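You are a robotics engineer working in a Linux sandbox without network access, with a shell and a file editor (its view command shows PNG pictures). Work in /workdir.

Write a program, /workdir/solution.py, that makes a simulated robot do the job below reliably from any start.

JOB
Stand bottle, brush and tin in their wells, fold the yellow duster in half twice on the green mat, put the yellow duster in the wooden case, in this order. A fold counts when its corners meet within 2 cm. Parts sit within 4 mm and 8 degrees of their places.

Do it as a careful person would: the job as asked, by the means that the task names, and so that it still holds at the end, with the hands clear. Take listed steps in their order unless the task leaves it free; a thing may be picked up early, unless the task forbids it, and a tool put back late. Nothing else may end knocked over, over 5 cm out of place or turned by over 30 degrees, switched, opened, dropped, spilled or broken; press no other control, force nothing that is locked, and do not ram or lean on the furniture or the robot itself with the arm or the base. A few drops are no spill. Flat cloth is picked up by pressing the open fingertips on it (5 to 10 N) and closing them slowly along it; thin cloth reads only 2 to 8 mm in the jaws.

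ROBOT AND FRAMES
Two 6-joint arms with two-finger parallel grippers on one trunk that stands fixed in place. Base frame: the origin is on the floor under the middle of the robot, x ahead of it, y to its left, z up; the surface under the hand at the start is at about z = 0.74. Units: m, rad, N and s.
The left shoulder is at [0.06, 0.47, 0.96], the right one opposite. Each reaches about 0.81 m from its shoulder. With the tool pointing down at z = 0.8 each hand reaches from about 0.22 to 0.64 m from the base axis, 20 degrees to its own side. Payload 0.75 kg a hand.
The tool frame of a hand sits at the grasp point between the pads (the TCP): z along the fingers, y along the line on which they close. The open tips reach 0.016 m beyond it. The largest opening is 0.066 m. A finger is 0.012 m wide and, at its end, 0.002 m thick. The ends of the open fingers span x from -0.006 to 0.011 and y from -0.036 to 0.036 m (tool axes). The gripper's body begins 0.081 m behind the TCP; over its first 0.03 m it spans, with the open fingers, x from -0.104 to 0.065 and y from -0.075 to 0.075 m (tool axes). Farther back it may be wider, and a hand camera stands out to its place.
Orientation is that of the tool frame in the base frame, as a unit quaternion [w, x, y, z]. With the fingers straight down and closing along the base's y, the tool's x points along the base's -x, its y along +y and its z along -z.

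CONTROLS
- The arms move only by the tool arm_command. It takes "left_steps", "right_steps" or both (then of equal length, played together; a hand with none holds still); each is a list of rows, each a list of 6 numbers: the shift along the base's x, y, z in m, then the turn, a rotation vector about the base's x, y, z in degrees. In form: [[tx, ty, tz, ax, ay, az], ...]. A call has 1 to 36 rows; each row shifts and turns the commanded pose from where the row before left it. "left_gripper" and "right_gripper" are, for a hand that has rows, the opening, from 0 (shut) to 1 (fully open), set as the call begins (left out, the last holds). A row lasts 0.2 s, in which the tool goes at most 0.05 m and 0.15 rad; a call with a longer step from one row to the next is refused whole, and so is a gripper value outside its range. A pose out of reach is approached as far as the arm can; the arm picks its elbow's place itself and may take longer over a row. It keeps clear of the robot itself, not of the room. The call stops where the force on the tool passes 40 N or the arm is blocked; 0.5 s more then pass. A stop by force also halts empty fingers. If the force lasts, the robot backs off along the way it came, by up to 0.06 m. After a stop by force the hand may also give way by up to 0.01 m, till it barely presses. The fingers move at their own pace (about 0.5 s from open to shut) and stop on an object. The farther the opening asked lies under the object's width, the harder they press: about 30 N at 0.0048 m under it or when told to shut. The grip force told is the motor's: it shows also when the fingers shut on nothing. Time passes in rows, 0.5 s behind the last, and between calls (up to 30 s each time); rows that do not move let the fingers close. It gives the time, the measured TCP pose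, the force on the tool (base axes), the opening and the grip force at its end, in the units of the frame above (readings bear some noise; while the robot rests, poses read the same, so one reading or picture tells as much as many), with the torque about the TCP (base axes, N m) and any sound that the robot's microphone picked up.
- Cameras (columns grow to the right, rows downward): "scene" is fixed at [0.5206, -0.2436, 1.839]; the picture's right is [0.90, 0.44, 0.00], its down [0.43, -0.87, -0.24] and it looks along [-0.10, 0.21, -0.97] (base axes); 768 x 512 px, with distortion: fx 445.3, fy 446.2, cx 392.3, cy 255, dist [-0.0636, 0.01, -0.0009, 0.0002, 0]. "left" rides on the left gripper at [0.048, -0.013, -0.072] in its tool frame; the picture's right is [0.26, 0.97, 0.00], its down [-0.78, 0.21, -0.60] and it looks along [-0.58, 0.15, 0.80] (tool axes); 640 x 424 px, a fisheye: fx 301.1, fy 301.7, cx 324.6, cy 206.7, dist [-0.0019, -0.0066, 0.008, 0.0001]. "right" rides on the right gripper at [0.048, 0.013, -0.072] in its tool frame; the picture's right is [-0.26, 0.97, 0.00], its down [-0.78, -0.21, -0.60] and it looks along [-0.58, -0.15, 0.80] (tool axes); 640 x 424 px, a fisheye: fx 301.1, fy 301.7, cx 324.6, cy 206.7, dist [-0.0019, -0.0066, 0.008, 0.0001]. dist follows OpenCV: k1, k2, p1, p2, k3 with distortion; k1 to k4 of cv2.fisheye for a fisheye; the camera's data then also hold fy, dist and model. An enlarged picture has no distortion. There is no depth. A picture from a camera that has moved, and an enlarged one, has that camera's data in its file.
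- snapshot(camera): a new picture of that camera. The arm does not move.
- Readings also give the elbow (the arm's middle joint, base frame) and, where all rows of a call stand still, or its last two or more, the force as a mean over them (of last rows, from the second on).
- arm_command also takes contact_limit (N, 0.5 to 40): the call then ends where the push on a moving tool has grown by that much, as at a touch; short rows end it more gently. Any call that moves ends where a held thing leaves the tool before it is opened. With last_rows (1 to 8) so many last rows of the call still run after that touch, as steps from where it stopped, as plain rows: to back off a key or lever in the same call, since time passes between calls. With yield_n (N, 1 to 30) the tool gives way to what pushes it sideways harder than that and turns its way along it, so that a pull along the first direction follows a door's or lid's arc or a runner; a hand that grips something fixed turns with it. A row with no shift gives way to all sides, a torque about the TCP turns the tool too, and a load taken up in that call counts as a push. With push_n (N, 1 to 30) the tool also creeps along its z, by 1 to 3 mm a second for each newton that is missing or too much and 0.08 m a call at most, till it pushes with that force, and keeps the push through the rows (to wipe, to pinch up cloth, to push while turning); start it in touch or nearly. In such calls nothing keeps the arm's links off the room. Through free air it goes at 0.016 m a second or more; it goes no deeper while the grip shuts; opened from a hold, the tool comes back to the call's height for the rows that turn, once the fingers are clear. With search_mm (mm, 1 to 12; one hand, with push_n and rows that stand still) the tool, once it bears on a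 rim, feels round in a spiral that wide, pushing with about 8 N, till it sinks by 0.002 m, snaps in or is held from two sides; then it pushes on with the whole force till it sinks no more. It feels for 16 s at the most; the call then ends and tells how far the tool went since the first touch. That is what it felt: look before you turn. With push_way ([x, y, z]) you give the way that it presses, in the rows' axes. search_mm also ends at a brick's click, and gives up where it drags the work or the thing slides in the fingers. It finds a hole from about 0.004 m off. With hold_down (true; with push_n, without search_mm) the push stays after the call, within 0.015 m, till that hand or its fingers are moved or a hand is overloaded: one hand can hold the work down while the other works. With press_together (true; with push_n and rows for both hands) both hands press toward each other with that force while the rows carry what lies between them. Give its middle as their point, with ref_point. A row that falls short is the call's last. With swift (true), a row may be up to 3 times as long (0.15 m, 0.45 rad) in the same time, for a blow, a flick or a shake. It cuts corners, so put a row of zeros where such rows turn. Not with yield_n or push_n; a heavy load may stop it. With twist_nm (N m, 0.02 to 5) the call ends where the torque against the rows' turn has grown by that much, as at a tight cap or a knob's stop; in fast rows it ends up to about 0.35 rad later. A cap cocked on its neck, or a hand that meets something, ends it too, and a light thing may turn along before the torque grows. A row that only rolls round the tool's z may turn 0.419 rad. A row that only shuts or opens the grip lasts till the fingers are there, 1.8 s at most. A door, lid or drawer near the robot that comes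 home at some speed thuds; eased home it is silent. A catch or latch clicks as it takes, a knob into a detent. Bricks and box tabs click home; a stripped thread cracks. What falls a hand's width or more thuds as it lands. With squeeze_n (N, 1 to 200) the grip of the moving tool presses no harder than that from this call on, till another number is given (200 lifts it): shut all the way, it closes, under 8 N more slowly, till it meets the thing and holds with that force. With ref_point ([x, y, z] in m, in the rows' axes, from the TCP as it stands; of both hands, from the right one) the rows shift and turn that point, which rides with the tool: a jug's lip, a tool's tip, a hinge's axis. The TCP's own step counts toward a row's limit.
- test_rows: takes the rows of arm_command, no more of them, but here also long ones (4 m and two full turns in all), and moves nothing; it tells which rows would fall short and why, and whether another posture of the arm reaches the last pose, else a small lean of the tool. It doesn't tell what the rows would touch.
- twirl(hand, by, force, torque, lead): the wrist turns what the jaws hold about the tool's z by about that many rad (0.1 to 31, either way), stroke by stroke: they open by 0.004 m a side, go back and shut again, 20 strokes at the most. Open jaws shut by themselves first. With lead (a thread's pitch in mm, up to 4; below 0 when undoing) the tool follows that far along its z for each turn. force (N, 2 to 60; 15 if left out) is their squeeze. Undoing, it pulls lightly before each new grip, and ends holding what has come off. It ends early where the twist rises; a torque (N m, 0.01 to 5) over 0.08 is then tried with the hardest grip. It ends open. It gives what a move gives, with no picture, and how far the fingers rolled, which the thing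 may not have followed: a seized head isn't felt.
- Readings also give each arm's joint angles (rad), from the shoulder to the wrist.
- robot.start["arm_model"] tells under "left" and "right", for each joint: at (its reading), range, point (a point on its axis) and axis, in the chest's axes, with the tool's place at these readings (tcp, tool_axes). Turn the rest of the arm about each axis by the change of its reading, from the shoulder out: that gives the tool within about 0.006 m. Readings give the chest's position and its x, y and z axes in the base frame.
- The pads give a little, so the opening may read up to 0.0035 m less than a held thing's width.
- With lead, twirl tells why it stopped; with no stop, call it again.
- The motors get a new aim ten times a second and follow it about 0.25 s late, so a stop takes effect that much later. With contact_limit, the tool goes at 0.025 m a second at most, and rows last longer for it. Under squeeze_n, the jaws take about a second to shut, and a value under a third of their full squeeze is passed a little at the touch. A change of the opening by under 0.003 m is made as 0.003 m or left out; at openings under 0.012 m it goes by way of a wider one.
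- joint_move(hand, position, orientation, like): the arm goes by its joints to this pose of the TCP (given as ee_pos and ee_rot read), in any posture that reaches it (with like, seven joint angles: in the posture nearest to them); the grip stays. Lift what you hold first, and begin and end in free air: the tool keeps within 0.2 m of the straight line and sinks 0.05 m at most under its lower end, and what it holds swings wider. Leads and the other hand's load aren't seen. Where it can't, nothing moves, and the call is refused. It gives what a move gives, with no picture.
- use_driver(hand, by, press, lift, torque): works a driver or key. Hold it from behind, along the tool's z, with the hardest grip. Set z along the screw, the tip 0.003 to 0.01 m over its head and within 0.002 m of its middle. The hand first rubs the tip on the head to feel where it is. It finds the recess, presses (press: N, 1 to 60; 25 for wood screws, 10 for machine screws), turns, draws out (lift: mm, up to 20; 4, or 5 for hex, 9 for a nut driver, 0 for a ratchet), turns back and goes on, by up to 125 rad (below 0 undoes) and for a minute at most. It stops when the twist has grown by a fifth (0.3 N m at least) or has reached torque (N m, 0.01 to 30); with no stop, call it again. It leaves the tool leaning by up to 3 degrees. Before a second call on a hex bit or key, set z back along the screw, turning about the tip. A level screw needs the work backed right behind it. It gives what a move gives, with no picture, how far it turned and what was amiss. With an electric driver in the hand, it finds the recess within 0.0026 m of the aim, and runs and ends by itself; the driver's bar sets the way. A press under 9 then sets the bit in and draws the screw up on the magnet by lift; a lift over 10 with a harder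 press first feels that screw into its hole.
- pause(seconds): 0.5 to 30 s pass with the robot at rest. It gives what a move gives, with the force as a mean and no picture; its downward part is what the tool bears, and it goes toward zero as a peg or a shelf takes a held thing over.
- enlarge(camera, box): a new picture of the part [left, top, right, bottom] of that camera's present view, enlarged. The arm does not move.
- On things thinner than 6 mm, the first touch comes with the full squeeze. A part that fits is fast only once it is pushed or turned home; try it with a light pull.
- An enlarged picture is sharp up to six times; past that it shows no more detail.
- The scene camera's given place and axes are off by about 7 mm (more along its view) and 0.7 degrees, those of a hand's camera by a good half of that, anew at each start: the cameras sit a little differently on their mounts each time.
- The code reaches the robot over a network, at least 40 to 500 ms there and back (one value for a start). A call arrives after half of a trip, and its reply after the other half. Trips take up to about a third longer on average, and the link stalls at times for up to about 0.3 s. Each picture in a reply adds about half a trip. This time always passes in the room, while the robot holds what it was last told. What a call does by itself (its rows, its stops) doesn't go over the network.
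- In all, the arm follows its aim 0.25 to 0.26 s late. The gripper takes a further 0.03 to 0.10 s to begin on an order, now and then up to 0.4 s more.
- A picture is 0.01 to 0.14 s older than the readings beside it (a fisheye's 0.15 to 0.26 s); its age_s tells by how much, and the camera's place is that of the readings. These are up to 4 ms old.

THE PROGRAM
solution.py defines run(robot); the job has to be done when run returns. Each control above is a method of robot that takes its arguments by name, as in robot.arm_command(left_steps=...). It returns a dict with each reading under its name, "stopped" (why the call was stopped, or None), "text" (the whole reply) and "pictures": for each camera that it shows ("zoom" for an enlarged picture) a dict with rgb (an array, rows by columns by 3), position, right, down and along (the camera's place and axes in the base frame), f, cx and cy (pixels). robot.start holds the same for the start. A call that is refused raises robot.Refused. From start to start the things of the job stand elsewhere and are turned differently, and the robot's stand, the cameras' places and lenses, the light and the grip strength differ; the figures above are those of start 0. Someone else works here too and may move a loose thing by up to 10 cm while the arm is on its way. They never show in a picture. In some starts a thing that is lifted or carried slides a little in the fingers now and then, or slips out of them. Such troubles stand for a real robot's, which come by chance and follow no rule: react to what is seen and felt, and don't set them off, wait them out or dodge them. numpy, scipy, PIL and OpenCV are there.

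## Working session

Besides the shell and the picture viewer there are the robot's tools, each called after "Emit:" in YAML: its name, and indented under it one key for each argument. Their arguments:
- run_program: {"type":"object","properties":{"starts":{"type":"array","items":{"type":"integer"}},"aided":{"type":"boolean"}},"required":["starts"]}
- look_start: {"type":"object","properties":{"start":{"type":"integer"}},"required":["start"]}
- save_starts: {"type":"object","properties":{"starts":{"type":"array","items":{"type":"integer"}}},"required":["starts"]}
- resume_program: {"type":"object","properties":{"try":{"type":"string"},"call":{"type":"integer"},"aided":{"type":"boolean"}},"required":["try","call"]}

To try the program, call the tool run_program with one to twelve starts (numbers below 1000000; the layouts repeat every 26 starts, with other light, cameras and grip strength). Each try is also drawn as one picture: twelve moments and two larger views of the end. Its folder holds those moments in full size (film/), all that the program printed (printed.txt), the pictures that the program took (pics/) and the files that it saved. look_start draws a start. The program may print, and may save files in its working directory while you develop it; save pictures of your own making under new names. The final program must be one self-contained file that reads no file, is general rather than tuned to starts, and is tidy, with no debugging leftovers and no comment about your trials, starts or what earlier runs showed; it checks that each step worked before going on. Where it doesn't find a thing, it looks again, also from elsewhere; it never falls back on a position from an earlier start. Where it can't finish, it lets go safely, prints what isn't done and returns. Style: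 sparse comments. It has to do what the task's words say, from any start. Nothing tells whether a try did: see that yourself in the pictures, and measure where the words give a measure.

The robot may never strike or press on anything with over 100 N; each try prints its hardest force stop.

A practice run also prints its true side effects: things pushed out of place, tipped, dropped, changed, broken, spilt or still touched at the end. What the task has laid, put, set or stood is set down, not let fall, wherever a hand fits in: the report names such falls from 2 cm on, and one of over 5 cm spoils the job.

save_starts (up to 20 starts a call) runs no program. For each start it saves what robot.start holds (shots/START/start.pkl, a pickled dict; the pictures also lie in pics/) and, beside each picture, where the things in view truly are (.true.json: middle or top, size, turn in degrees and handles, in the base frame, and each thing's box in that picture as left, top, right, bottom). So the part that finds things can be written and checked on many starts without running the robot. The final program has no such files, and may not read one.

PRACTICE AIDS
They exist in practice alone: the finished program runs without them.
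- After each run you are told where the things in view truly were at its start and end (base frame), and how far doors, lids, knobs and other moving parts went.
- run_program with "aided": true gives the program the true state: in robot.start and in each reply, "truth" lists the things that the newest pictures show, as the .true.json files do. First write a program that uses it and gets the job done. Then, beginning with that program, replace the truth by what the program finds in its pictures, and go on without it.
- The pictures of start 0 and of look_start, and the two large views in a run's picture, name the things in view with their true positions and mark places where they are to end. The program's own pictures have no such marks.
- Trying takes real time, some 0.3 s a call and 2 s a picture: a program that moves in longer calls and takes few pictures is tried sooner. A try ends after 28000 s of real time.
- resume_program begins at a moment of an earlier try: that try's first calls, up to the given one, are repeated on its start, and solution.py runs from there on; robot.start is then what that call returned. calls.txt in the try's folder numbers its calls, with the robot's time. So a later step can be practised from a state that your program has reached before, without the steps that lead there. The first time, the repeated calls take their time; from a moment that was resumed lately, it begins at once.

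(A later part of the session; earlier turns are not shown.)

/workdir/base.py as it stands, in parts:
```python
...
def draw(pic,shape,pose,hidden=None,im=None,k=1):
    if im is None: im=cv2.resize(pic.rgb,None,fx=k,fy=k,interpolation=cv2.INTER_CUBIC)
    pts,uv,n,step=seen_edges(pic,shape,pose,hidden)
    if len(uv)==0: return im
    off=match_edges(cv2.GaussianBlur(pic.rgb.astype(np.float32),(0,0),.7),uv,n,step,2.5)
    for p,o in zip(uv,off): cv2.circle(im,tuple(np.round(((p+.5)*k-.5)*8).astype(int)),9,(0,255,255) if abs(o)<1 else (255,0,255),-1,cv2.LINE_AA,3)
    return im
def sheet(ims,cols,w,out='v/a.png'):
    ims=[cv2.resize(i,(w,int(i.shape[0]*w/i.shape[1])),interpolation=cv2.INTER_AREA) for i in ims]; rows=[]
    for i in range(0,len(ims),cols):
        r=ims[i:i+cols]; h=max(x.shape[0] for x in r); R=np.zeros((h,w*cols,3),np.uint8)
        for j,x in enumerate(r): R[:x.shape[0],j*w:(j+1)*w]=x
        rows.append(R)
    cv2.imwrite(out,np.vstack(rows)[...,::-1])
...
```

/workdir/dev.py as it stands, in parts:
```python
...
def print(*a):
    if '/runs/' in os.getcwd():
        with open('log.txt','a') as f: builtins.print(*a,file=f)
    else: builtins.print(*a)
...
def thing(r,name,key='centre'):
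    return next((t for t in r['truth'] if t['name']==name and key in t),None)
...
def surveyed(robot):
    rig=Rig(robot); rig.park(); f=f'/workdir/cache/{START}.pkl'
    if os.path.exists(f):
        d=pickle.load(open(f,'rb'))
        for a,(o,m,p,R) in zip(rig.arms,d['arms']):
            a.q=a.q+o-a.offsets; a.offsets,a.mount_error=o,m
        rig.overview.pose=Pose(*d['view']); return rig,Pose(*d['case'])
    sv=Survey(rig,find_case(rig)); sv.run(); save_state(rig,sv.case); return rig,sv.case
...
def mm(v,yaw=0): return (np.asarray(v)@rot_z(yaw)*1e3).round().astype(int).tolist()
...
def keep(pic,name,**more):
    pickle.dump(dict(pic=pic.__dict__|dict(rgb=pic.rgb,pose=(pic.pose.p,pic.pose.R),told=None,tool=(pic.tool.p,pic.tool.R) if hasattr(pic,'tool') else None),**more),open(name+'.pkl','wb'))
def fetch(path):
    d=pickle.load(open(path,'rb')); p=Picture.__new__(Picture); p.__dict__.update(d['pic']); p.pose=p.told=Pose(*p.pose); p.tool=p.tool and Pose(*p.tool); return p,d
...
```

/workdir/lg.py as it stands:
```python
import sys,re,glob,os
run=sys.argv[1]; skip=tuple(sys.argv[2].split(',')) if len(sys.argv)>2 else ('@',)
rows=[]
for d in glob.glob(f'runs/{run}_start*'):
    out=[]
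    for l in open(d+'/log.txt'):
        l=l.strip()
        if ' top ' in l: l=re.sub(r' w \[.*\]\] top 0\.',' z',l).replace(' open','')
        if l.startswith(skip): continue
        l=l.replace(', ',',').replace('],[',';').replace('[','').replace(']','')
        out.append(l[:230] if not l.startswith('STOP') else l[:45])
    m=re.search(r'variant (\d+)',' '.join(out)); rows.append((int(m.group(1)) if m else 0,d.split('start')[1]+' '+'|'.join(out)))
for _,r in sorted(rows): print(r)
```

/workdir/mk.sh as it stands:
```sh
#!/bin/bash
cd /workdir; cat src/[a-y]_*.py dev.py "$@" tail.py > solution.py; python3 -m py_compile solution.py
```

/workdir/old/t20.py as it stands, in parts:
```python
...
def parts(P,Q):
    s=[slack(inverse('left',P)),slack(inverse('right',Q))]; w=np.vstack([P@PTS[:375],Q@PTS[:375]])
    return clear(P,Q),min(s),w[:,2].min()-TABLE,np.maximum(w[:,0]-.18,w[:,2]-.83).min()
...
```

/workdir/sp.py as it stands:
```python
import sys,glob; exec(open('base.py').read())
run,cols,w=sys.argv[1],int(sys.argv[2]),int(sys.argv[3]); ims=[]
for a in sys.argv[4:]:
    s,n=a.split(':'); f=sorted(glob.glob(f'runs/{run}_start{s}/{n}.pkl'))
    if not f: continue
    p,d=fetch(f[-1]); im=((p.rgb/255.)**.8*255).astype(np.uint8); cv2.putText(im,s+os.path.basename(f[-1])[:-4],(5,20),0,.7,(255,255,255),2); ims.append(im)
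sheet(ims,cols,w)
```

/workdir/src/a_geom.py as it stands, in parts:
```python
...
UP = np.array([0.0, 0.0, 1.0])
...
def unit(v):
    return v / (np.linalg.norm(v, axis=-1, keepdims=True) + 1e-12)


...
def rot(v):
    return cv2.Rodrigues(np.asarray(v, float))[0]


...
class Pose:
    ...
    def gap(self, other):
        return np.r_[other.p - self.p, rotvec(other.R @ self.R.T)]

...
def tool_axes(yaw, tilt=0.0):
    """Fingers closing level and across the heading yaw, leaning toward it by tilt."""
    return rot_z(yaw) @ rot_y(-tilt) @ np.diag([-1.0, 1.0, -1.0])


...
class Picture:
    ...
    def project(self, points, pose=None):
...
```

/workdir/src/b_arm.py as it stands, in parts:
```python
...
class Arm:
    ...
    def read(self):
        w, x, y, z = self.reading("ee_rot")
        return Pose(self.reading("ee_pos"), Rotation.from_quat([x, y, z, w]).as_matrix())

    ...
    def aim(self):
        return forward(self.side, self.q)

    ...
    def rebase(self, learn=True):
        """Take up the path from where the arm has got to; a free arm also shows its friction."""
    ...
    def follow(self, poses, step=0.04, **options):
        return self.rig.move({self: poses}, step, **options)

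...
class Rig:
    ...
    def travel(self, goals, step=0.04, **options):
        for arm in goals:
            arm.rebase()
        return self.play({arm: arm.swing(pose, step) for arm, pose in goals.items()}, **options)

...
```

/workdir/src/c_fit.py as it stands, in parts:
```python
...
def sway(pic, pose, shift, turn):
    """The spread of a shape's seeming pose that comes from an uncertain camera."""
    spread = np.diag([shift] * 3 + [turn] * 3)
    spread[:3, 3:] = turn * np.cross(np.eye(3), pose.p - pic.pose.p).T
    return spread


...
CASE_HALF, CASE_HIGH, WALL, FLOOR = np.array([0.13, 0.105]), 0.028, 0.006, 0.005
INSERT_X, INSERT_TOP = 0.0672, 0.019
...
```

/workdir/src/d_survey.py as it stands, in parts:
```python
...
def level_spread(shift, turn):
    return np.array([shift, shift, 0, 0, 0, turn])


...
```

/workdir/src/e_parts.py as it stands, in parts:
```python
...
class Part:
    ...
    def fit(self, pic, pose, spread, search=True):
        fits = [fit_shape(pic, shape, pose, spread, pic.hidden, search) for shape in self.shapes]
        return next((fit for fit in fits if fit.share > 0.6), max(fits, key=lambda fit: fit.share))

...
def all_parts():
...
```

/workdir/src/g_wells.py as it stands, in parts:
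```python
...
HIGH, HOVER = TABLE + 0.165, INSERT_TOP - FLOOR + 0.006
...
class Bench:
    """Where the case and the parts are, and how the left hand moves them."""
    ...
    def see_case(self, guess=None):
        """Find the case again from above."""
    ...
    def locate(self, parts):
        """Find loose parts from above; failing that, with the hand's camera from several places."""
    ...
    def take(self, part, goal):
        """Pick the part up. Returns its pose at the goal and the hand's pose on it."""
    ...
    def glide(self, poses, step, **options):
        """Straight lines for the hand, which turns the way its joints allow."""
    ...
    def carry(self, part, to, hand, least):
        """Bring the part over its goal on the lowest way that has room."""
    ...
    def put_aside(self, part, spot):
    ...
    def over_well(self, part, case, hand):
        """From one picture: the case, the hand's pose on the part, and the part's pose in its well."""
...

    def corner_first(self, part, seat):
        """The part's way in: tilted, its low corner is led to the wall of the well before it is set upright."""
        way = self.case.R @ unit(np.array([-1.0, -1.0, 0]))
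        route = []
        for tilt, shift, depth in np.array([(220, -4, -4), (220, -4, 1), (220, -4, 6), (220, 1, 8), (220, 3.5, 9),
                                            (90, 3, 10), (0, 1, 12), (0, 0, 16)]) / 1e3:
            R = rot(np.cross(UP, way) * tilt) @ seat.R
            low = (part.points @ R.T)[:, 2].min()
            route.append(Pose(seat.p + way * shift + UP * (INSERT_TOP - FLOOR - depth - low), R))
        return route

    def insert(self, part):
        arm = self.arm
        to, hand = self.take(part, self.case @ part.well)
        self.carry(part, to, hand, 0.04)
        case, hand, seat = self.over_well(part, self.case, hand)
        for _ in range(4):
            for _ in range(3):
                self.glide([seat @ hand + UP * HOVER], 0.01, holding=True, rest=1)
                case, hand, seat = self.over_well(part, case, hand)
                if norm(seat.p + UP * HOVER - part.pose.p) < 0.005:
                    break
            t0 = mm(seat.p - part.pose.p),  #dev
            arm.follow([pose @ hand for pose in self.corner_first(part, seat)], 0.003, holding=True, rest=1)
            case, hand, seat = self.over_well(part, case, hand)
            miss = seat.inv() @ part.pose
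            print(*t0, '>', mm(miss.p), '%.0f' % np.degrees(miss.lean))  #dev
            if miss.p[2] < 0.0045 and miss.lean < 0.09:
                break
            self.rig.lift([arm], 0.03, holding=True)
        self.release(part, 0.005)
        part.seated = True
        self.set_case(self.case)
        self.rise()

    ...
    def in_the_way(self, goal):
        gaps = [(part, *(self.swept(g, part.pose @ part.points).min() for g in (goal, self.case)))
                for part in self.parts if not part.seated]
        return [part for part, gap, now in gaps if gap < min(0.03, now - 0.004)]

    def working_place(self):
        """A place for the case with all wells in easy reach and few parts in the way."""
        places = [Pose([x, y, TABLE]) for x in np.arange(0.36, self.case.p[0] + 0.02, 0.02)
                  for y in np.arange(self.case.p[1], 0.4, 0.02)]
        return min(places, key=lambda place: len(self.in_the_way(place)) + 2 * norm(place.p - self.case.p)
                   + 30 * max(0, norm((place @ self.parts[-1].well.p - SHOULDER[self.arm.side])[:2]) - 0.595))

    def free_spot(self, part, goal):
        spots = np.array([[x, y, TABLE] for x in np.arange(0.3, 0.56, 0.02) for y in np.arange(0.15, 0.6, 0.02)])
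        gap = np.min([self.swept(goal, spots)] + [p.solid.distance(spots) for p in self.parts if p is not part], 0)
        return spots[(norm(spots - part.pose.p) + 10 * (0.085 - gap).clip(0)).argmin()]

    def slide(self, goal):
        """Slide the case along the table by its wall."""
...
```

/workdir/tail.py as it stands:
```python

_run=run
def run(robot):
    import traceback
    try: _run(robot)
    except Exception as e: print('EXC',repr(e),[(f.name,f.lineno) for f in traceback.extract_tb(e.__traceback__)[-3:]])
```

Emit:
run_program:
  starts: [2,3,5,6,7,10,13,14,16,18,22,25]
  aided: true

```text
start 2: the program ran to its end; ended at 123 s after 82 calls; force stops 0; side effects: none; picture: runs/048_start2/film.png
truly, at the start (base frame, m): fluid bottle middle [0.62, 0.411, 0.782], turned -1.0 degrees; record brush middle [0.516, 0.405, 0.759], turned -2.0 degrees; putty tin middle [0.314, 0.382, 0.757], turned -145.0 degrees; yellow duster middle [0.555, -0.097, 0.74], its own corners [[0.384, 0.004, 0.741], [0.474, -0.271, 0.741], [0.717, -0.196, 0.741], [0.627, 0.078, 0.743]], 100% lying open; green mat top [0.435, 0.07, 0.74], turned 90.0 degrees; wooden case top [0.496, 0.21, 0.745], turned -90.0 degrees
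truly, at the end (base frame, m): fluid bottle middle [0.559, 0.304, 0.787], turned 45.0 degrees; record brush middle [0.561, 0.232, 0.764], turned -89.0 degrees; putty tin middle [0.563, 0.157, 0.762], turned -175.0 degrees; yellow duster middle [0.555, -0.097, 0.74], its own corners [[0.384, 0.004, 0.741], [0.474, -0.271, 0.741], [0.717, -0.196, 0.741], [0.627, 0.078, 0.743]], 100% lying open; green mat top [0.435, 0.07, 0.74], turned 90.0 degrees; wooden case top [0.433, 0.228, 0.745], turned -89.0 degrees; switch spacer middle [0.475, -0.632, 0.807], turned -90.0 degrees; green wafer middle [0.475, -0.6, 0.795], turned -90.0 degrees; switch spacer middle [0.475, -0.568, 0.807], turned -90.0 degrees; switch spacer middle [0.475, -0.568, 0.783], turned -90.0 degrees; selector base middle [0.475, -0.6, 0.8], turned -90.0 degrees; new wafer middle [0.45, -0.795, 0.765], turned -90.0 degrees; scale plate middle [0.545, -0.795, 0.764], turned -90.0 degrees; parking board middle [0.55, -0.795, 0.751], turned -90.0 degrees; scrap tray middle [0.49, -0.4, 0.752], turned -90.0 degrees; burnt wafer middle [0.61, -0.61, 0.743], turned -98.0 degrees

start 3: the program ran to its end; ended at 177 s after 106 calls; force stops 0; side effects: none; picture: runs/048_start3/film.png
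truly, at the start (base frame, m): fluid bottle middle [0.598, 0.371, 0.782], turned 158.0 degrees; record brush middle [0.685, 0.352, 0.759], turned 141.0 degrees; putty tin middle [0.308, 0.308, 0.757], turned 151.0 degrees; yellow duster middle [0.498, -0.175, 0.74], its own corners [[0.372, -0.02, 0.741], [0.362, -0.309, 0.741], [0.615, -0.323, 0.741], [0.625, -0.035, 0.743]], 100% lying open; green mat top [0.435, 0.02, 0.74], turned 90.0 degrees; wooden case top [0.496, 0.16, 0.745], turned -90.0 degrees
truly, at the end (base frame, m): fluid bottle middle [0.552, 0.291, 0.787], turned -146.0 degrees; record brush middle [0.549, 0.22, 0.764], turned -92.0 degrees; putty tin middle [0.547, 0.148, 0.762], turned 124.0 degrees; yellow duster middle [0.498, -0.175, 0.74], its own corners [[0.372, -0.02, 0.741], [0.362, -0.309, 0.741], [0.615, -0.323, 0.741], [0.625, -0.035, 0.743]], 100% lying open; green mat top [0.435, 0.02, 0.74], turned 90.0 degrees; wooden case top [0.422, 0.222, 0.745], turned -92.0 degrees; switch spacer middle [0.475, -0.682, 0.807], turned -90.0 degrees; switch spacer middle [0.475, -0.618, 0.807], turned -90.0 degrees; green wafer middle [0.475, -0.65, 0.795], turned -90.0 degrees; switch spacer middle [0.475, -0.618, 0.783], turned -90.0 degrees; selector base middle [0.475, -0.65, 0.8], turned -90.0 degrees; new wafer middle [0.45, -0.845, 0.765], turned -90.0 degrees; scrap tray middle [0.49, -0.45, 0.752], turned -90.0 degrees; scale plate middle [0.545, -0.845, 0.764], turned -90.0 degrees; parking board middle [0.55, -0.845, 0.751], turned -90.0 degrees; burnt wafer middle [0.61, -0.66, 0.743], turned -98.0 degrees

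start 5: the program ran to its end; ended at 162 s after 90 calls; force stops 0; side effects: none; picture: runs/048_start5/film.png
truly, at the start (base frame, m): fluid bottle middle [0.699, 0.239, 0.782], turned 128.0 degrees; record brush middle [0.219, 0.2, 0.759], turned -72.0 degrees; putty tin middle [0.565, 0.284, 0.757], turned -22.0 degrees; yellow duster middle [0.568, -0.205, 0.74], its own corners [[0.402, -0.096, 0.741], [0.479, -0.374, 0.741], [0.725, -0.312, 0.741], [0.648, -0.034, 0.743]], 100% lying open; green mat top [0.435, -0.03, 0.74], turned 90.0 degrees; wooden case top [0.496, 0.11, 0.745], turned -90.0 degrees; wooden case middle [0.525, 0.11, 0.755], turned -90.0 degrees
truly, at the end (base frame, m): fluid bottle middle [0.521, 0.206, 0.787], turned 8.0 degrees; record brush middle [0.219, 0.2, 0.759], turned -72.0 degrees; putty tin middle [0.565, 0.284, 0.757], turned -22.0 degrees; yellow duster middle [0.568, -0.205, 0.74], its own corners [[0.402, -0.096, 0.741], [0.479, -0.374, 0.741], [0.725, -0.312, 0.741], [0.648, -0.034, 0.743]], 100% lying open; green mat top [0.435, -0.03, 0.74], turned 90.0 degrees; wooden case top [0.393, 0.133, 0.745], turned -90.0 degrees; switch spacer middle [0.475, -0.668, 0.807], turned -90.0 degrees; switch spacer middle [0.475, -0.732, 0.807], turned -90.0 degrees; green wafer middle [0.475, -0.7, 0.795], turned -90.0 degrees; switch spacer middle [0.475, -0.668, 0.783], turned -90.0 degrees; selector base middle [0.475, -0.7, 0.8], turned -90.0 degrees; scrap tray middle [0.49, -0.5, 0.752], turned -90.0 degrees; new wafer middle [0.45, -0.895, 0.765], turned -90.0 degrees; wooden case middle [0.422, 0.133, 0.755], turned -90.0 degrees

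start 6: the program ran to its end; ended at 137 s after 92 calls; force stops 0; side effects: none; picture: runs/048_start6/film.png
truly, at the start (base frame, m): fluid bottle middle [0.393, 0.061, 0.782], turned 27.0 degrees; record brush middle [0.541, 0.217, 0.759], turned 1.0 degrees; putty tin middle [0.288, 0.166, 0.757], turned -77.0 degrees; yellow duster middle [0.557, -0.335, 0.74], its own corners [[0.487, -0.148, 0.741], [0.386, -0.419, 0.741], [0.621, -0.513, 0.741], [0.722, -0.243, 0.743]], 100% lying open; green mat top [0.485, -0.13, 0.74], turned 90.0 degrees; wooden case top [0.546, 0.01, 0.745], turned -90.0 degrees
truly, at the end (base frame, m): fluid bottle middle [0.314, 0.432, 0.782], turned 57.0 degrees; record brush middle [0.533, 0.453, 0.759], turned 1.0 degrees; putty tin middle [0.288, 0.166, 0.757], turned -77.0 degrees; yellow duster middle [0.557, -0.335, 0.74], its own corners [[0.487, -0.148, 0.741], [0.386, -0.419, 0.741], [0.621, -0.513, 0.741], [0.722, -0.243, 0.743]], 100% lying open; green mat top [0.485, -0.13, 0.74], turned 90.0 degrees; wooden case top [0.444, 0.25, 0.745], turned -90.0 degrees; wooden case middle [0.473, 0.25, 0.755], turned -90.0 degrees; switch spacer middle [0.525, -0.768, 0.807], turned -90.0 degrees; switch spacer middle [0.525, -0.768, 0.783], turned -90.0 degrees; green wafer middle [0.525, -0.8, 0.795], turned -90.0 degrees; switch spacer middle [0.525, -0.832, 0.807], turned -90.0 degrees; scrap tray middle [0.54, -0.6, 0.752], turned -90.0 degrees; selector base middle [0.525, -0.8, 0.8], turned -90.0 degrees

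start 7: the program ran to its end; ended at 142 s after 92 calls; force stops 0; side effects: none; picture: runs/048_start7/film.png
truly, at the start (base frame, m): fluid bottle middle [0.598, 0.258, 0.782], turned -57.0 degrees; record brush middle [0.428, 0.308, 0.759], turned -35.0 degrees; putty tin middle [0.57, 0.319, 0.757], turned -83.0 degrees; yellow duster middle [0.516, -0.206, 0.74], its own corners [[0.422, -0.03, 0.741], [0.356, -0.311, 0.741], [0.602, -0.375, 0.741], [0.668, -0.093, 0.743]], 100% lying open; green mat top [0.435, -0.03, 0.74], turned 90.0 degrees; wooden case top [0.496, 0.11, 0.745], turned -90.0 degrees; wooden case middle [0.525, 0.11, 0.755], turned -90.0 degrees
truly, at the end (base frame, m): fluid bottle middle [0.457, 0.182, 0.787], turned -89.0 degrees; record brush middle [0.457, 0.11, 0.764], turned -91.0 degrees; putty tin middle [0.453, 0.039, 0.762], turned -110.0 degrees; yellow duster middle [0.516, -0.206, 0.74], its own corners [[0.422, -0.03, 0.741], [0.356, -0.311, 0.741], [0.602, -0.375, 0.741], [0.668, -0.093, 0.743]], 100% lying open; green mat top [0.435, -0.03, 0.74], turned 90.0 degrees; wooden case top [0.329, 0.111, 0.745], turned -91.0 degrees; switch spacer middle [0.475, -0.668, 0.807], turned -90.0 degrees; switch spacer middle [0.475, -0.732, 0.807], turned -90.0 degrees; green wafer middle [0.475, -0.7, 0.795], turned -90.0 degrees; switch spacer middle [0.475, -0.668, 0.783], turned -90.0 degrees; selector base middle [0.475, -0.7, 0.8], turned -90.0 degrees; scrap tray middle [0.49, -0.5, 0.752], turned -90.0 degrees; new wafer middle [0.45, -0.895, 0.765], turned -90.0 degrees

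start 10: the program ran to its end; ended at 172 s after 112 calls; force stops 0; side effects: none; picture: runs/048_start10/film.png
truly, at the start (base frame, m): fluid bottle middle [0.644, 0.43, 0.782], turned 54.0 degrees; record brush middle [0.479, 0.422, 0.759], turned 15.0 degrees; putty tin middle [0.575, 0.385, 0.757], turned -39.0 degrees; yellow duster middle [0.55, -0.104, 0.74], its own corners [[0.44, 0.063, 0.741], [0.401, -0.224, 0.741], [0.651, -0.264, 0.741], [0.691, 0.022, 0.743]], 100% lying open; green mat top [0.435, 0.07, 0.74], turned 90.0 degrees; wooden case top [0.496, 0.21, 0.745], turned -90.0 degrees; wooden case middle [0.525, 0.21, 0.755], turned -90.0 degrees
truly, at the end (base frame, m): fluid bottle middle [0.556, 0.285, 0.787], turned -5.0 degrees; record brush middle [0.557, 0.214, 0.764], turned -91.0 degrees; putty tin middle [0.556, 0.139, 0.762], turned -70.0 degrees; yellow duster middle [0.55, -0.104, 0.74], its own corners [[0.44, 0.063, 0.741], [0.401, -0.224, 0.741], [0.651, -0.264, 0.741], [0.691, 0.022, 0.743]], 100% lying open; green mat top [0.435, 0.07, 0.74], turned 90.0 degrees; wooden case top [0.429, 0.211, 0.745], turned -90.0 degrees; switch spacer middle [0.475, -0.632, 0.807], turned -90.0 degrees; green wafer middle [0.475, -0.6, 0.795], turned -90.0 degrees; switch spacer middle [0.475, -0.568, 0.807], turned -90.0 degrees; switch spacer middle [0.475, -0.568, 0.783], turned -90.0 degrees; new wafer middle [0.45, -0.795, 0.765], turned -90.0 degrees; selector base middle [0.475, -0.6, 0.8], turned -90.0 degrees; scale plate middle [0.545, -0.795, 0.764], turned -90.0 degrees; parking board middle [0.55, -0.795, 0.751], turned -90.0 degrees

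start 13: the program ran to its end; ended at 278 s after 143 calls; force stops 0; side effects: none; picture: runs/048_start13/film.png
truly, at the start (base frame, m): fluid bottle middle [0.661, 0.303, 0.782], turned -94.0 degrees; record brush middle [0.467, 0.367, 0.759], turned -27.0 degrees; putty tin middle [0.346, 0.286, 0.757], turned -169.0 degrees; yellow duster middle [0.499, -0.167, 0.74], its own corners [[0.367, -0.018, 0.741], [0.369, -0.307, 0.741], [0.622, -0.31, 0.741], [0.62, -0.021, 0.743]], 100% lying open; green mat top [0.435, 0.02, 0.74], turned 90.0 degrees; wooden case top [0.496, 0.16, 0.745], turned -90.0 degrees; wooden case middle [0.525, 0.16, 0.755], turned -90.0 degrees
truly, at the end (base frame, m): fluid bottle middle [0.538, 0.272, 0.787], turned 117.0 degrees; record brush middle [0.517, 0.203, 0.775], turned -87.0 degrees; putty tin middle [0.539, 0.125, 0.762], turned 159.0 degrees; yellow duster middle [0.499, -0.167, 0.74], its own corners [[0.367, -0.018, 0.741], [0.369, -0.307, 0.741], [0.622, -0.31, 0.741], [0.62, -0.021, 0.743]], 100% lying open; green mat top [0.435, 0.02, 0.74], turned 90.0 degrees; wooden case top [0.412, 0.2, 0.745], turned -91.0 degrees; switch spacer middle [0.475, -0.682, 0.807], turned -90.0 degrees; switch spacer middle [0.475, -0.618, 0.807], turned -90.0 degrees; green wafer middle [0.475, -0.65, 0.795], turned -90.0 degrees; switch spacer middle [0.475, -0.618, 0.783], turned -90.0 degrees; selector base middle [0.475, -0.65, 0.8], turned -90.0 degrees; new wafer middle [0.45, -0.845, 0.765], turned -90.0 degrees; scrap tray middle [0.49, -0.45, 0.752], turned -90.0 degrees; scale plate middle [0.545, -0.845, 0.764], turned -90.0 degrees; parking board middle [0.55, -0.845, 0.751], turned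 -90.0 degrees

start 14: the program ran to its end; ended at 177 s after 103 calls; force stops 0; side effects: none; picture: runs/048_start14/film.png
truly, at the start (base frame, m): fluid bottle middle [0.555, 0.272, 0.782], turned -86.0 degrees; record brush middle [0.319, 0.129, 0.759], turned -114.0 degrees; putty tin middle [0.406, 0.213, 0.757], turned -65.0 degrees; yellow duster middle [0.464, -0.269, 0.74], its own corners [[0.341, -0.111, 0.741], [0.325, -0.4, 0.741], [0.578, -0.42, 0.741], [0.594, -0.132, 0.743]], 100% lying open; green mat top [0.435, -0.08, 0.74], turned 90.0 degrees; wooden case top [0.496, 0.06, 0.745], turned -90.0 degrees; wooden case middle [0.525, 0.06, 0.755], turned -90.0 degrees
truly, at the end (base frame, m): fluid bottle middle [0.457, 0.132, 0.787], turned -116.0 degrees; record brush middle [0.455, 0.063, 0.764], turned -89.0 degrees; putty tin middle [0.459, -0.014, 0.762], turned -49.0 degrees; yellow duster middle [0.464, -0.269, 0.74], its own corners [[0.341, -0.111, 0.741], [0.325, -0.4, 0.741], [0.578, -0.42, 0.741], [0.594, -0.132, 0.743]], 100% lying open; green mat top [0.435, -0.08, 0.74], turned 90.0 degrees; wooden case top [0.33, 0.058, 0.745], turned -89.0 degrees; switch spacer middle [0.475, -0.718, 0.807], turned -90.0 degrees; green wafer middle [0.475, -0.75, 0.795], turned -90.0 degrees; switch spacer middle [0.475, -0.718, 0.783], turned -90.0 degrees; switch spacer middle [0.475, -0.782, 0.807], turned -90.0 degrees; selector base middle [0.475, -0.75, 0.8], turned -90.0 degrees; scrap tray middle [0.49, -0.55, 0.752], turned -90.0 degrees; new wafer middle [0.45, -0.945, 0.765], turned -90.0 degrees

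start 16: the program ran to its end; ended at 168 s after 109 calls; force stops 0; side effects: none; picture: runs/048_start16/film.png
truly, at the start (base frame, m): fluid bottle middle [0.301, 0.289, 0.782], turned -12.0 degrees; record brush middle [0.623, 0.305, 0.759], turned -163.0 degrees; putty tin middle [0.323, 0.181, 0.757], turned 95.0 degrees; yellow duster middle [0.532, -0.204, 0.74], its own corners [[0.409, -0.048, 0.741], [0.394, -0.337, 0.741], [0.647, -0.355, 0.741], [0.662, -0.067, 0.743]], 100% lying open; green mat top [0.435, -0.03, 0.74], turned 90.0 degrees; wooden case top [0.496, 0.11, 0.745], turned -90.0 degrees; wooden case middle [0.525, 0.11, 0.755], turned -90.0 degrees
truly, at the end (base frame, m): fluid bottle middle [0.481, 0.204, 0.787], turned 64.0 degrees; record brush middle [0.479, 0.132, 0.764], turned -90.0 degrees; putty tin middle [0.481, 0.058, 0.762], turned 94.0 degrees; yellow duster middle [0.532, -0.204, 0.74], its own corners [[0.409, -0.048, 0.741], [0.394, -0.337, 0.741], [0.647, -0.355, 0.741], [0.662, -0.067, 0.743]], 100% lying open; green mat top [0.435, -0.03, 0.74], turned 90.0 degrees; wooden case top [0.353, 0.13, 0.745], turned -90.0 degrees; switch spacer middle [0.475, -0.668, 0.807], turned -90.0 degrees; switch spacer middle [0.475, -0.732, 0.807], turned -90.0 degrees; green wafer middle [0.475, -0.7, 0.795], turned -90.0 degrees; switch spacer middle [0.475, -0.668, 0.783], turned -90.0 degrees; selector base middle [0.475, -0.7, 0.8], turned -90.0 degrees; new wafer middle [0.45, -0.895, 0.765], turned -90.0 degrees; scrap tray middle [0.49, -0.5, 0.752], turned -90.0 degrees; scale plate middle [0.545, -0.895, 0.764], turned -90.0 degrees

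start 18: the program ran to its end; ended at 120 s after 83 calls; force stops 0; side effects: none; picture: runs/048_start18/film.png
truly, at the start (base frame, m): fluid bottle middle [0.676, 0.212, 0.782], turned 67.0 degrees; record brush middle [0.582, 0.241, 0.759], turned 87.0 degrees; putty tin middle [0.292, 0.098, 0.757], turned -62.0 degrees; yellow duster middle [0.486, -0.209, 0.74], its own corners [[0.345, -0.069, 0.741], [0.365, -0.357, 0.741], [0.618, -0.346, 0.741], [0.598, -0.057, 0.743]], 100% lying open; green mat top [0.435, -0.08, 0.74], turned 90.0 degrees; wooden case top [0.496, 0.06, 0.745], turned -90.0 degrees; wooden case middle [0.525, 0.06, 0.755], turned -90.0 degrees
truly, at the end (base frame, m): fluid bottle middle [0.588, 0.164, 0.756], turned -50.0 degrees; record brush middle [0.576, 0.241, 0.759], turned 79.0 degrees; putty tin middle [0.303, 0.265, 0.757], turned -47.0 degrees; yellow duster middle [0.486, -0.209, 0.74], its own corners [[0.345, -0.069, 0.741], [0.365, -0.357, 0.741], [0.618, -0.346, 0.741], [0.598, -0.057, 0.743]], 100% lying open; green mat top [0.435, -0.08, 0.74], turned 90.0 degrees; wooden case top [0.33, 0.062, 0.745], turned -89.0 degrees; wooden case middle [0.359, 0.063, 0.755], turned -89.0 degrees; switch spacer middle [0.475, -0.718, 0.807], turned -90.0 degrees; green wafer middle [0.475, -0.75, 0.795], turned -90.0 degrees; switch spacer middle [0.475, -0.718, 0.783], turned -90.0 degrees; switch spacer middle [0.475, -0.782, 0.807], turned -90.0 degrees; selector base middle [0.475, -0.75, 0.8], turned -90.0 degrees; scrap tray middle [0.49, -0.55, 0.752], turned -90.0 degrees; new wafer middle [0.45, -0.945, 0.765], turned -90.0 degrees

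start 22: the program ran to its end; ended at 126 s after 81 calls; force stops 0; side effects: none; picture: runs/048_start22/film.png
truly, at the start (base frame, m): fluid bottle middle [0.701, 0.239, 0.782], turned -169.0 degrees; record brush middle [0.372, 0.361, 0.759], turned 133.0 degrees; putty tin middle [0.455, 0.34, 0.757], turned 44.0 degrees; yellow duster middle [0.549, -0.145, 0.74], its own corners [[0.435, 0.018, 0.741], [0.403, -0.27, 0.741], [0.655, -0.303, 0.741], [0.686, -0.015, 0.743]], 100% lying open; green mat top [0.435, 0.02, 0.74], turned 90.0 degrees; wooden case top [0.496, 0.16, 0.745], turned -90.0 degrees; wooden case middle [0.525, 0.16, 0.755], turned -90.0 degrees
truly, at the end (base frame, m): fluid bottle middle [0.52, 0.237, 0.787], turned 70.0 degrees; record brush middle [0.52, 0.163, 0.764], turned 91.0 degrees; putty tin middle [0.52, 0.09, 0.762], turned 17.0 degrees; yellow duster middle [0.549, -0.145, 0.74], its own corners [[0.435, 0.018, 0.741], [0.403, -0.27, 0.741], [0.655, -0.303, 0.741], [0.686, -0.015, 0.743]], 100% lying open; green mat top [0.435, 0.02, 0.74], turned 90.0 degrees; wooden case top [0.394, 0.162, 0.745], turned -89.0 degrees; switch spacer middle [0.475, -0.682, 0.807], turned -90.0 degrees; switch spacer middle [0.475, -0.618, 0.807], turned -90.0 degrees; green wafer middle [0.475, -0.65, 0.795], turned -90.0 degrees; selector base middle [0.475, -0.65, 0.8], turned -90.0 degrees; new wafer middle [0.45, -0.845, 0.765], turned -90.0 degrees; scrap tray middle [0.49, -0.45, 0.752], turned -90.0 degrees; scale plate middle [0.545, -0.845, 0.764], turned -90.0 degrees; parking board middle [0.55, -0.845, 0.751], turned -90.0 degrees

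start 25: the program ran to its end; ended at 159 s after 108 calls; force stops 0; side effects: none; picture: runs/048_start25/film.png
truly, at the start (base frame, m): fluid bottle middle [0.533, 0.261, 0.782], turned -79.0 degrees; record brush middle [0.616, 0.282, 0.759], turned -165.0 degrees; putty tin middle [0.344, 0.197, 0.757], turned 70.0 degrees; yellow duster middle [0.529, -0.255, 0.74], its own corners [[0.381, -0.123, 0.741], [0.416, -0.41, 0.741], [0.668, -0.384, 0.741], [0.633, -0.097, 0.743]], 100% lying open; green mat top [0.435, -0.03, 0.74], turned 90.0 degrees; wooden case top [0.496, 0.11, 0.745], turned -90.0 degrees; wooden case middle [0.525, 0.11, 0.755], turned -90.0 degrees; scrap tray middle [0.49, -0.5, 0.752], turned -90.0 degrees
truly, at the end (base frame, m): fluid bottle middle [0.479, 0.182, 0.787], turned 11.0 degrees; record brush middle [0.476, 0.11, 0.764], turned -92.0 degrees; putty tin middle [0.473, 0.036, 0.762], turned -21.0 degrees; yellow duster middle [0.529, -0.255, 0.74], its own corners [[0.381, -0.123, 0.741], [0.416, -0.41, 0.741], [0.668, -0.384, 0.741], [0.633, -0.097, 0.743]], 100% lying open; green mat top [0.435, -0.03, 0.74], turned 90.0 degrees; wooden case top [0.349, 0.113, 0.745], turned -92.0 degrees; switch spacer middle [0.475, -0.668, 0.807], turned -90.0 degrees; switch spacer middle [0.475, -0.732, 0.807], turned -90.0 degrees; green wafer middle [0.475, -0.7, 0.795], turned -90.0 degrees; switch spacer middle [0.475, -0.668, 0.783], turned -90.0 degrees; selector base middle [0.475, -0.7, 0.8], turned -90.0 degrees; new wafer middle [0.45, -0.895, 0.765], turned -90.0 degrees; scrap tray middle [0.49, -0.5, 0.752], turned -90.0 degrees
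```

```bash
cd /workdir; python3 lg.py 048 case,work,wall,carried,shut
```

```text
10 bottle 1.3/-8|see 0.48 0,0,0|-1,1,-20 > 0,0,-1 0|brush 0.8/0|-1,-2,-19 > -1,2,14 1|-2,-2,-24 > -1,4,14 1|0,-1,-18 > -1,3,14 1|0,-2,-19 > 0,1,5 1|tin 0.5/0|0,1,-16 > 4,1,5 1|0,-1,-19 > 2,1,-1 0|END (0,0),(0,0),(0,0)
13 tin 1.5/0|see 0.00 0,0,0|tin 1.5/0|bottle 1.3/-16|see 0.27 0,0,0|bottle 1.3/-16|see 0.32 0,0,1|bottle 1.3/-16|see 0.45 0,2,0|see 0.40 0,0,0|-1,0,-20 > -3,0,-1 2|brush 0.8/0|see 0.49 1,1,0|0,-4,-19 > 0,8,16 2|0,3,-22 > -2,3,20 1|-1,4,-19 > -2,3,20 1|-1,1,-16 > 0,3,14 1|tin 0.5/0|-1,2,-18 > 3,1,-2 0|END (0,0),(-11,90),(0,0)
14 brush 1.4/0|bottle 1.2/0|1,0,-22 > 2,-1,1 0|brush 0.8/0|-1,3,-18 > 2,3,14 1|2,-1,-16 > -1,-1,-1 0|tin 0.2/16|1,0,-22 > 2,1,-1 1|END (0,0),(0,0),(0,0)
16 tin 1.5/0|bottle 1.4/-16|see 0.49 0,0,0|see 0.38 0,0,0|2,-1,-17 > 0,-2,-1 1|brush 0.8/0|1,-1,-22 > 0,3,14 1|0,-2,-20 > 0,3,14 1|0,-2,-20 > 1,-1,3 0|tin 0.5/0|-1,-1,-19 > 1,-1,1 0|END (0,0),(0,0),(0,0)
18 tin 1.5/0|bottle 1.3/32|STOP row 1 (left hand): the held thing left t|SLIPPED T-220,-76,5/0|bottle 1.3/32|STOP row 9 (left hand): the held thing left t|SLIPPED T-133,-26,31/90|found bottle None None|found bottle (0.3,0.25) None|found bottle (0.52,0.25) None|found bottle (0.3,0.45) None|found bottle (0.52,0.45) None|found bottle (0.3,0.05) None|found bottle (0.52,0.05) None|EXC Trouble('not found: bottle') ('run',1613),('retry',1610),('locate',1292)
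2 bottle 1.2/0|2,1,-17 > 0,-2,0 0|brush 0.8/0|-1,-1,-23 > 0,1,3 2|tin 0.5/0|0,1,-18 > 2,1,-1 1|END (0,0),(0,0),(0,0)
22 bottle 1.3/32|1,-4,-18 > -2,2,1 1|brush 0.8/0|-1,0,-23 > 0,-1,0 0|tin 0.5/0|-1,-1,-20 > -1,-1,1 1|END (0,0),(0,0),(0,0)
25 tin 1.5/0|bottle 1.4/-16|see 0.46 -2,0,-1|see 0.45 1,1,1|1,1,-20 > 0,-2,-1 0|brush 0.8/0|0,-1,-20 > 0,2,15 1|1,0,-21 > 0,1,2 1|tin 0.3/0|1,0,-20 > -2,0,3 1|END (0,0),(0,0),(0,0)
3 tin 1.5/-8|see 0.00 0,0,0|tin 1.5/-8|bottle 1.2/0|1,0,-17 > -1,-1,0 0|brush 0.6/-16|0,-1,-20 > 1,-1,0 1|tin 0.5/0|-2,2,-18 > 0,1,2 2|END (0,0),(0,0),(0,0)
5 bottle 1.3/32|2,-1,-20 > -1,1,0 1|brush -1.3/0|brush -1.3/0|brush -1.3/0|see 0.00 0,0,0|brush -1.3/0|see 0.00 0,0,0|brush -1.3/0|see 0.00 0,0,0|EXC Trouble('the brush could not be picked up') ('<lambda>',1613),('insert',1458),('take',1357)
6 found bottle None None|found bottle (0.3,0.25) 394,56|bottle 1.5/0|brush 1.5/0|bottle 1.4/-16|see 0.46 0,2,0|see 0.35 0,1,0|found bottle None None|found bottle (0.3,0.25) 321,430|bottle 1.4/-16|see 0.35 -2,3,0|found bottle None None|found bottle (0.3,0.25) 321,429|bottle 1.4/-16|see 0.38 -2,3,0|found bottle None None|found bottle (0.3,0.25) 321,430|bottle 1.4/-16|see 0.35 -2,3,0|found bottle None None|found bottle (0.3,0.25) 321,429|bottle 1.4/-16|see 0.35 -2,3,0|found bottle None None|found bottle (0.3,0.25) 321,429|EXC Trouble('the bottle could not be picked up') ('<lambda>',1613),('insert',1458),('take',1357)
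7 bottle 1.3/8|0,-1,-22 > 0,0,1 0|brush 0.8/0|2,0,-21 > -1,1,3 2|tin 0.5/0|-1,-1,-18 > 6,-3,13 2|0,1,-21 > -2,1,-1 1|END (0,0),(0,0),(0,0)
```

```bash
cd /workdir; cat > e31.py <<'E'
def run(robot):
    rig,case=surveyed(robot); b=Bench(rig,case); b.see_case(); b.locate(b.parts)
    goal=b.working_place()
    for p in b.in_the_way(goal): b.put_aside(p,b.free_spot(p,goal))
    b.slide(goal); part=b.parts[1]; arm=b.arm
    to, hand = b.take(part, b.case @ part.well); b.carry(part, to, hand, 0.04)
    case, hand, seat = b.over_well(part, b.case, hand)
    rig.travel({rig.right:Pose(seat.p+[-.12,-.1,.075],tool_axes(.7,.75))})
    b.glide([seat @ hand + UP * HOVER], 0.01, holding=True, rest=1)
    case, hand, seat = b.over_well(part, case, hand); arm.rebase()
    for i,pose in enumerate(b.corner_first(part, seat)):
        arm.follow([pose@hand],.003,free=False,holding=True)
        r=robot.snapshot(camera='right'); t=thing(r,'record brush'); keep(Picture(r['pictures']['right']),f'r{i}')
        g=(pose@hand).gap(arm.pose)
        print(i,mm(g[:3]),np.degrees(g[3:]).round(0),t and (mm(np.array(t['centre'])-pose@(UP*.019)),t['tilt']))
E
./mk.sh e31.py
```

```text
(no output)
```

Emit:
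run_program:
  starts: [10,16]
  aided: true

```text
start 10: the program ran to its end; ended at 76 s after 53 calls; force stops 0; side effects: rc brush is still touched; picture: runs/049_start10/film.png
truly, at the start (base frame, m): fluid bottle middle [0.644, 0.43, 0.782], turned 54.0 degrees; record brush middle [0.479, 0.422, 0.759], turned 15.0 degrees; putty tin middle [0.575, 0.385, 0.757], turned -39.0 degrees; yellow duster middle [0.55, -0.104, 0.74], its own corners [[0.44, 0.063, 0.741], [0.401, -0.224, 0.741], [0.651, -0.264, 0.741], [0.691, 0.022, 0.743]], 100% lying open; green mat top [0.435, 0.07, 0.74], turned 90.0 degrees; wooden case top [0.496, 0.21, 0.745], turned -90.0 degrees; wooden case middle [0.525, 0.21, 0.755], turned -90.0 degrees
truly, at the end (base frame, m): fluid bottle middle [0.644, 0.43, 0.782], turned 54.0 degrees; record brush middle [0.558, 0.213, 0.778], turned -90.0 degrees; putty tin middle [0.575, 0.385, 0.757], turned -39.0 degrees; yellow duster middle [0.55, -0.104, 0.74], its own corners [[0.44, 0.063, 0.741], [0.401, -0.224, 0.741], [0.651, -0.264, 0.741], [0.691, 0.022, 0.743]], 100% lying open; green mat top [0.435, 0.07, 0.74], turned 90.0 degrees; wooden case top [0.428, 0.212, 0.745], turned -90.0 degrees; wooden case middle [0.457, 0.212, 0.755], turned -90.0 degrees

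start 16: the program ran to its end; ended at 92 s after 68 calls; force stops 0; side effects: rc brush is still touched; picture: runs/049_start16/film.png
truly, at the start (base frame, m): fluid bottle middle [0.301, 0.289, 0.782], turned -12.0 degrees; record brush middle [0.623, 0.305, 0.759], turned -163.0 degrees; putty tin middle [0.323, 0.181, 0.757], turned 95.0 degrees; yellow duster middle [0.532, -0.204, 0.74], its own corners [[0.409, -0.048, 0.741], [0.394, -0.337, 0.741], [0.647, -0.355, 0.741], [0.662, -0.067, 0.743]], 100% lying open; green mat top [0.435, -0.03, 0.74], turned 90.0 degrees; wooden case top [0.496, 0.11, 0.745], turned -90.0 degrees; wooden case middle [0.525, 0.11, 0.755], turned -90.0 degrees
truly, at the end (base frame, m): fluid bottle middle [0.301, 0.289, 0.782], turned -12.0 degrees; record brush middle [0.477, 0.133, 0.765], turned -90.0 degrees; putty tin middle [0.401, 0.329, 0.757], turned 125.0 degrees; yellow duster middle [0.532, -0.204, 0.74], its own corners [[0.409, -0.048, 0.741], [0.394, -0.337, 0.741], [0.647, -0.355, 0.741], [0.662, -0.067, 0.743]], 100% lying open; green mat top [0.435, -0.03, 0.74], turned 90.0 degrees; wooden case top [0.351, 0.131, 0.745], turned -90.0 degrees; wooden case middle [0.38, 0.131, 0.755], turned -90.0 degrees
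```

```bash
cd /workdir; python3 lg.py 049 case,work,wall,carried,shut; grep -A12 bottle runs/048_start18/log.txt | head -14; python3 sp.py 049 4 480 10:r0 10:r1 10:r2 10:r3 10:r4 10:r5 10:r6 10:r7
```

```text
10 brush 0.8/0|0 0,0,0 -0.  0.  0. (-3,-8,-5,12)|1 -1,1,2  0. -0.  0. (-4,-7,-2,12)|2 0,0,6 -0. -1.  0. (-3,-8,1,11)|3 3,4,7 -0. -1.  0. (1,-5,2,11)|4 5,5,8 -0. -1.  0. (2,-3,3,11)|5 4,5,10  0. -1.  0. (0,-4,7,7)|6 3,2,15 -0. -1.  0. (0,-7,13,4)|7 3,1,18 -0. -1.  0. (0,-7,17,3)
16 tin 1.5/0|brush 0.8/0|0 -2,0,-3 -0.  0. -0. (-3,1,-5,12)|1 -2,2,-4 0. 1. 0. (-3,2,-4,12)|2 -2,2,-2 1. 1. 0. (-3,2,-4,12)|3 1,4,-1 0. 0. 0. (0,3,-2,12)|4 2,3,0  0. -0.  1. (2,3,-1,12)|5 1,1,0  0. -0. -0. (1,1,-1,5)|6 -1,-1,0  0. -0. -0. (-2,-1,-1,2)|7 -2,-2,3  0. -0. -0. (-2,-2,2,2)
bottle 1.3/32
shut 30.6 [-1, -1, 3]
STOP row 1 (left hand): the held thing left the tool; the commanded pose is now the 
carried 59 0.0
SLIPPED T[-220, -76, 5]/0
bottle 1.3/32
shut 30.6 [0, 0, -1]
STOP row 9 (left hand): the held thing left the tool; the commanded pose is now the 
carried 59 0.0
SLIPPED T[-133, -26, 31]/90
found bottle None None
found bottle (0.3, 0.25) None
found bottle (0.52, 0.25) None
found bottle (0.3, 0.45) None
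```

View /workdir/v/a.png

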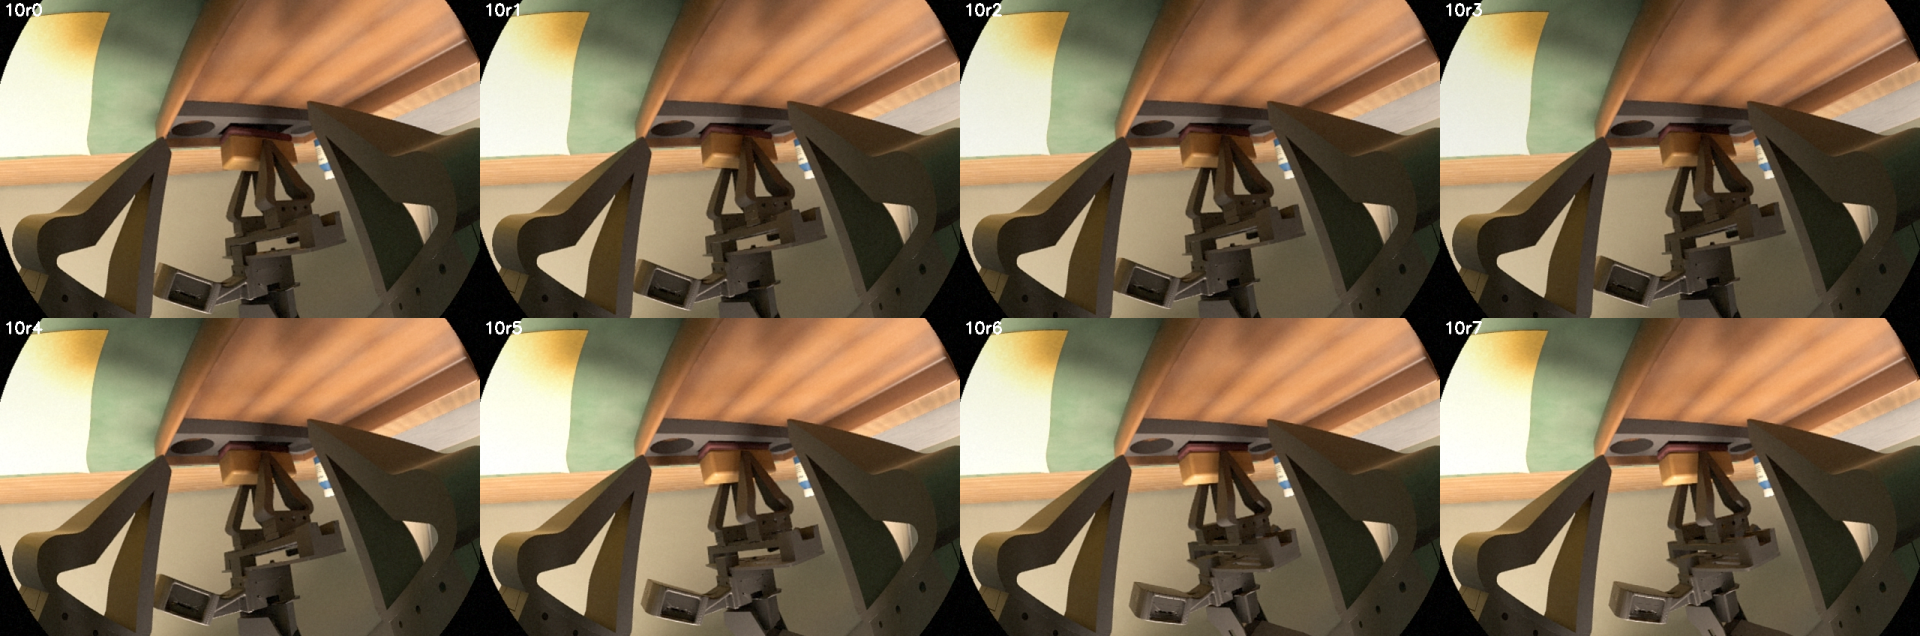

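```bash
cd /workdir; python3 - <<'E'
s=open('src/g_wells.py').read()
a=s.index('    def corner_first(self'); b=s.index('    def insert(self')
s=s[:a]+'''    def corner_first(self, part, seat, hand):
        """Dip the tilted part's low corner into the well till it bears, lead it to the wall, and set it upright."""
        arm, way = self.arm, self.case.R @ unit(np.array([-1.0, -1.0, 0]))

        def held(tilt, shift, depth):
            R = rot(np.cross(UP, way) * tilt) @ seat.R
            height = INSERT_TOP - FLOOR - depth - (part.points @ R.T)[:, 2].min()
            return Pose(seat.p + way * shift + UP * height, R) @ hand

        arm.follow([held(0.22, -0.004, -0.005), held(0.22, -0.004, 0.009)], 0.004, holding=True, rest=1)
        depth = min(0.009 + arm.aim.p[2] - arm.pose.p[2], 0.008)
        self.depth = round(depth * 1e3)  #dev
        arm.q = arm.joints
        arm.follow([held(0.22, -0.003, depth), held(0.22, 0.004, depth + 0.0005), held(0.22, 0.004, depth + 0.004),
                    held(0.09, 0.003, depth + 0.005), held(0, 0.001, depth + 0.007), held(0, 0, depth / 2 + 0.0135)],
                   0.003, free=False, holding=True, rest=1)

'''+s[b:]
s=s.replace("arm.follow([pose @ hand for pose in self.corner_first(part, seat)], 0.003, holding=True, rest=1)","self.corner_first(part, seat, hand)")
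s=s.replace("print(*t0, '>',","print(*t0, self.depth, '>',")
open('src/g_wells.py','w').write(s)
E
cat > t13.py <<'E'
exec(open('base.py').read())
ims=[]
for s,k in ((13,0),(13,1),(6,4),(6,6),(16,2),(25,1)):
    f=sorted(glob.glob(f'runs/048_start{s}/bottle*_see.pkl'))[k]; p,d=fetch(f); c=p.project(d['near'][0]+UP*.06).astype(int)
    part=all_parts()[0]; near=Pose(*d['near']); fit=part.fit(p,near,np.hstack([np.diag(level_spread(.007,.056)),sway(p,near,.003,.006)]))
    im=draw(p,bottle_shape,fit.pose,p.hidden,k=2); y=max(c[1]-80,0)*2; ims.append(im[y:y+320,c[0]*2-160:c[0]*2+160]); print(fit.share)
sheet(ims,6,320)
E
python3 t13.py
```

```text
0.5111111111111111
0.25555555555555554
0.3488372093023256
0.379746835443038
0.7857142857142857
0.449438202247191
```

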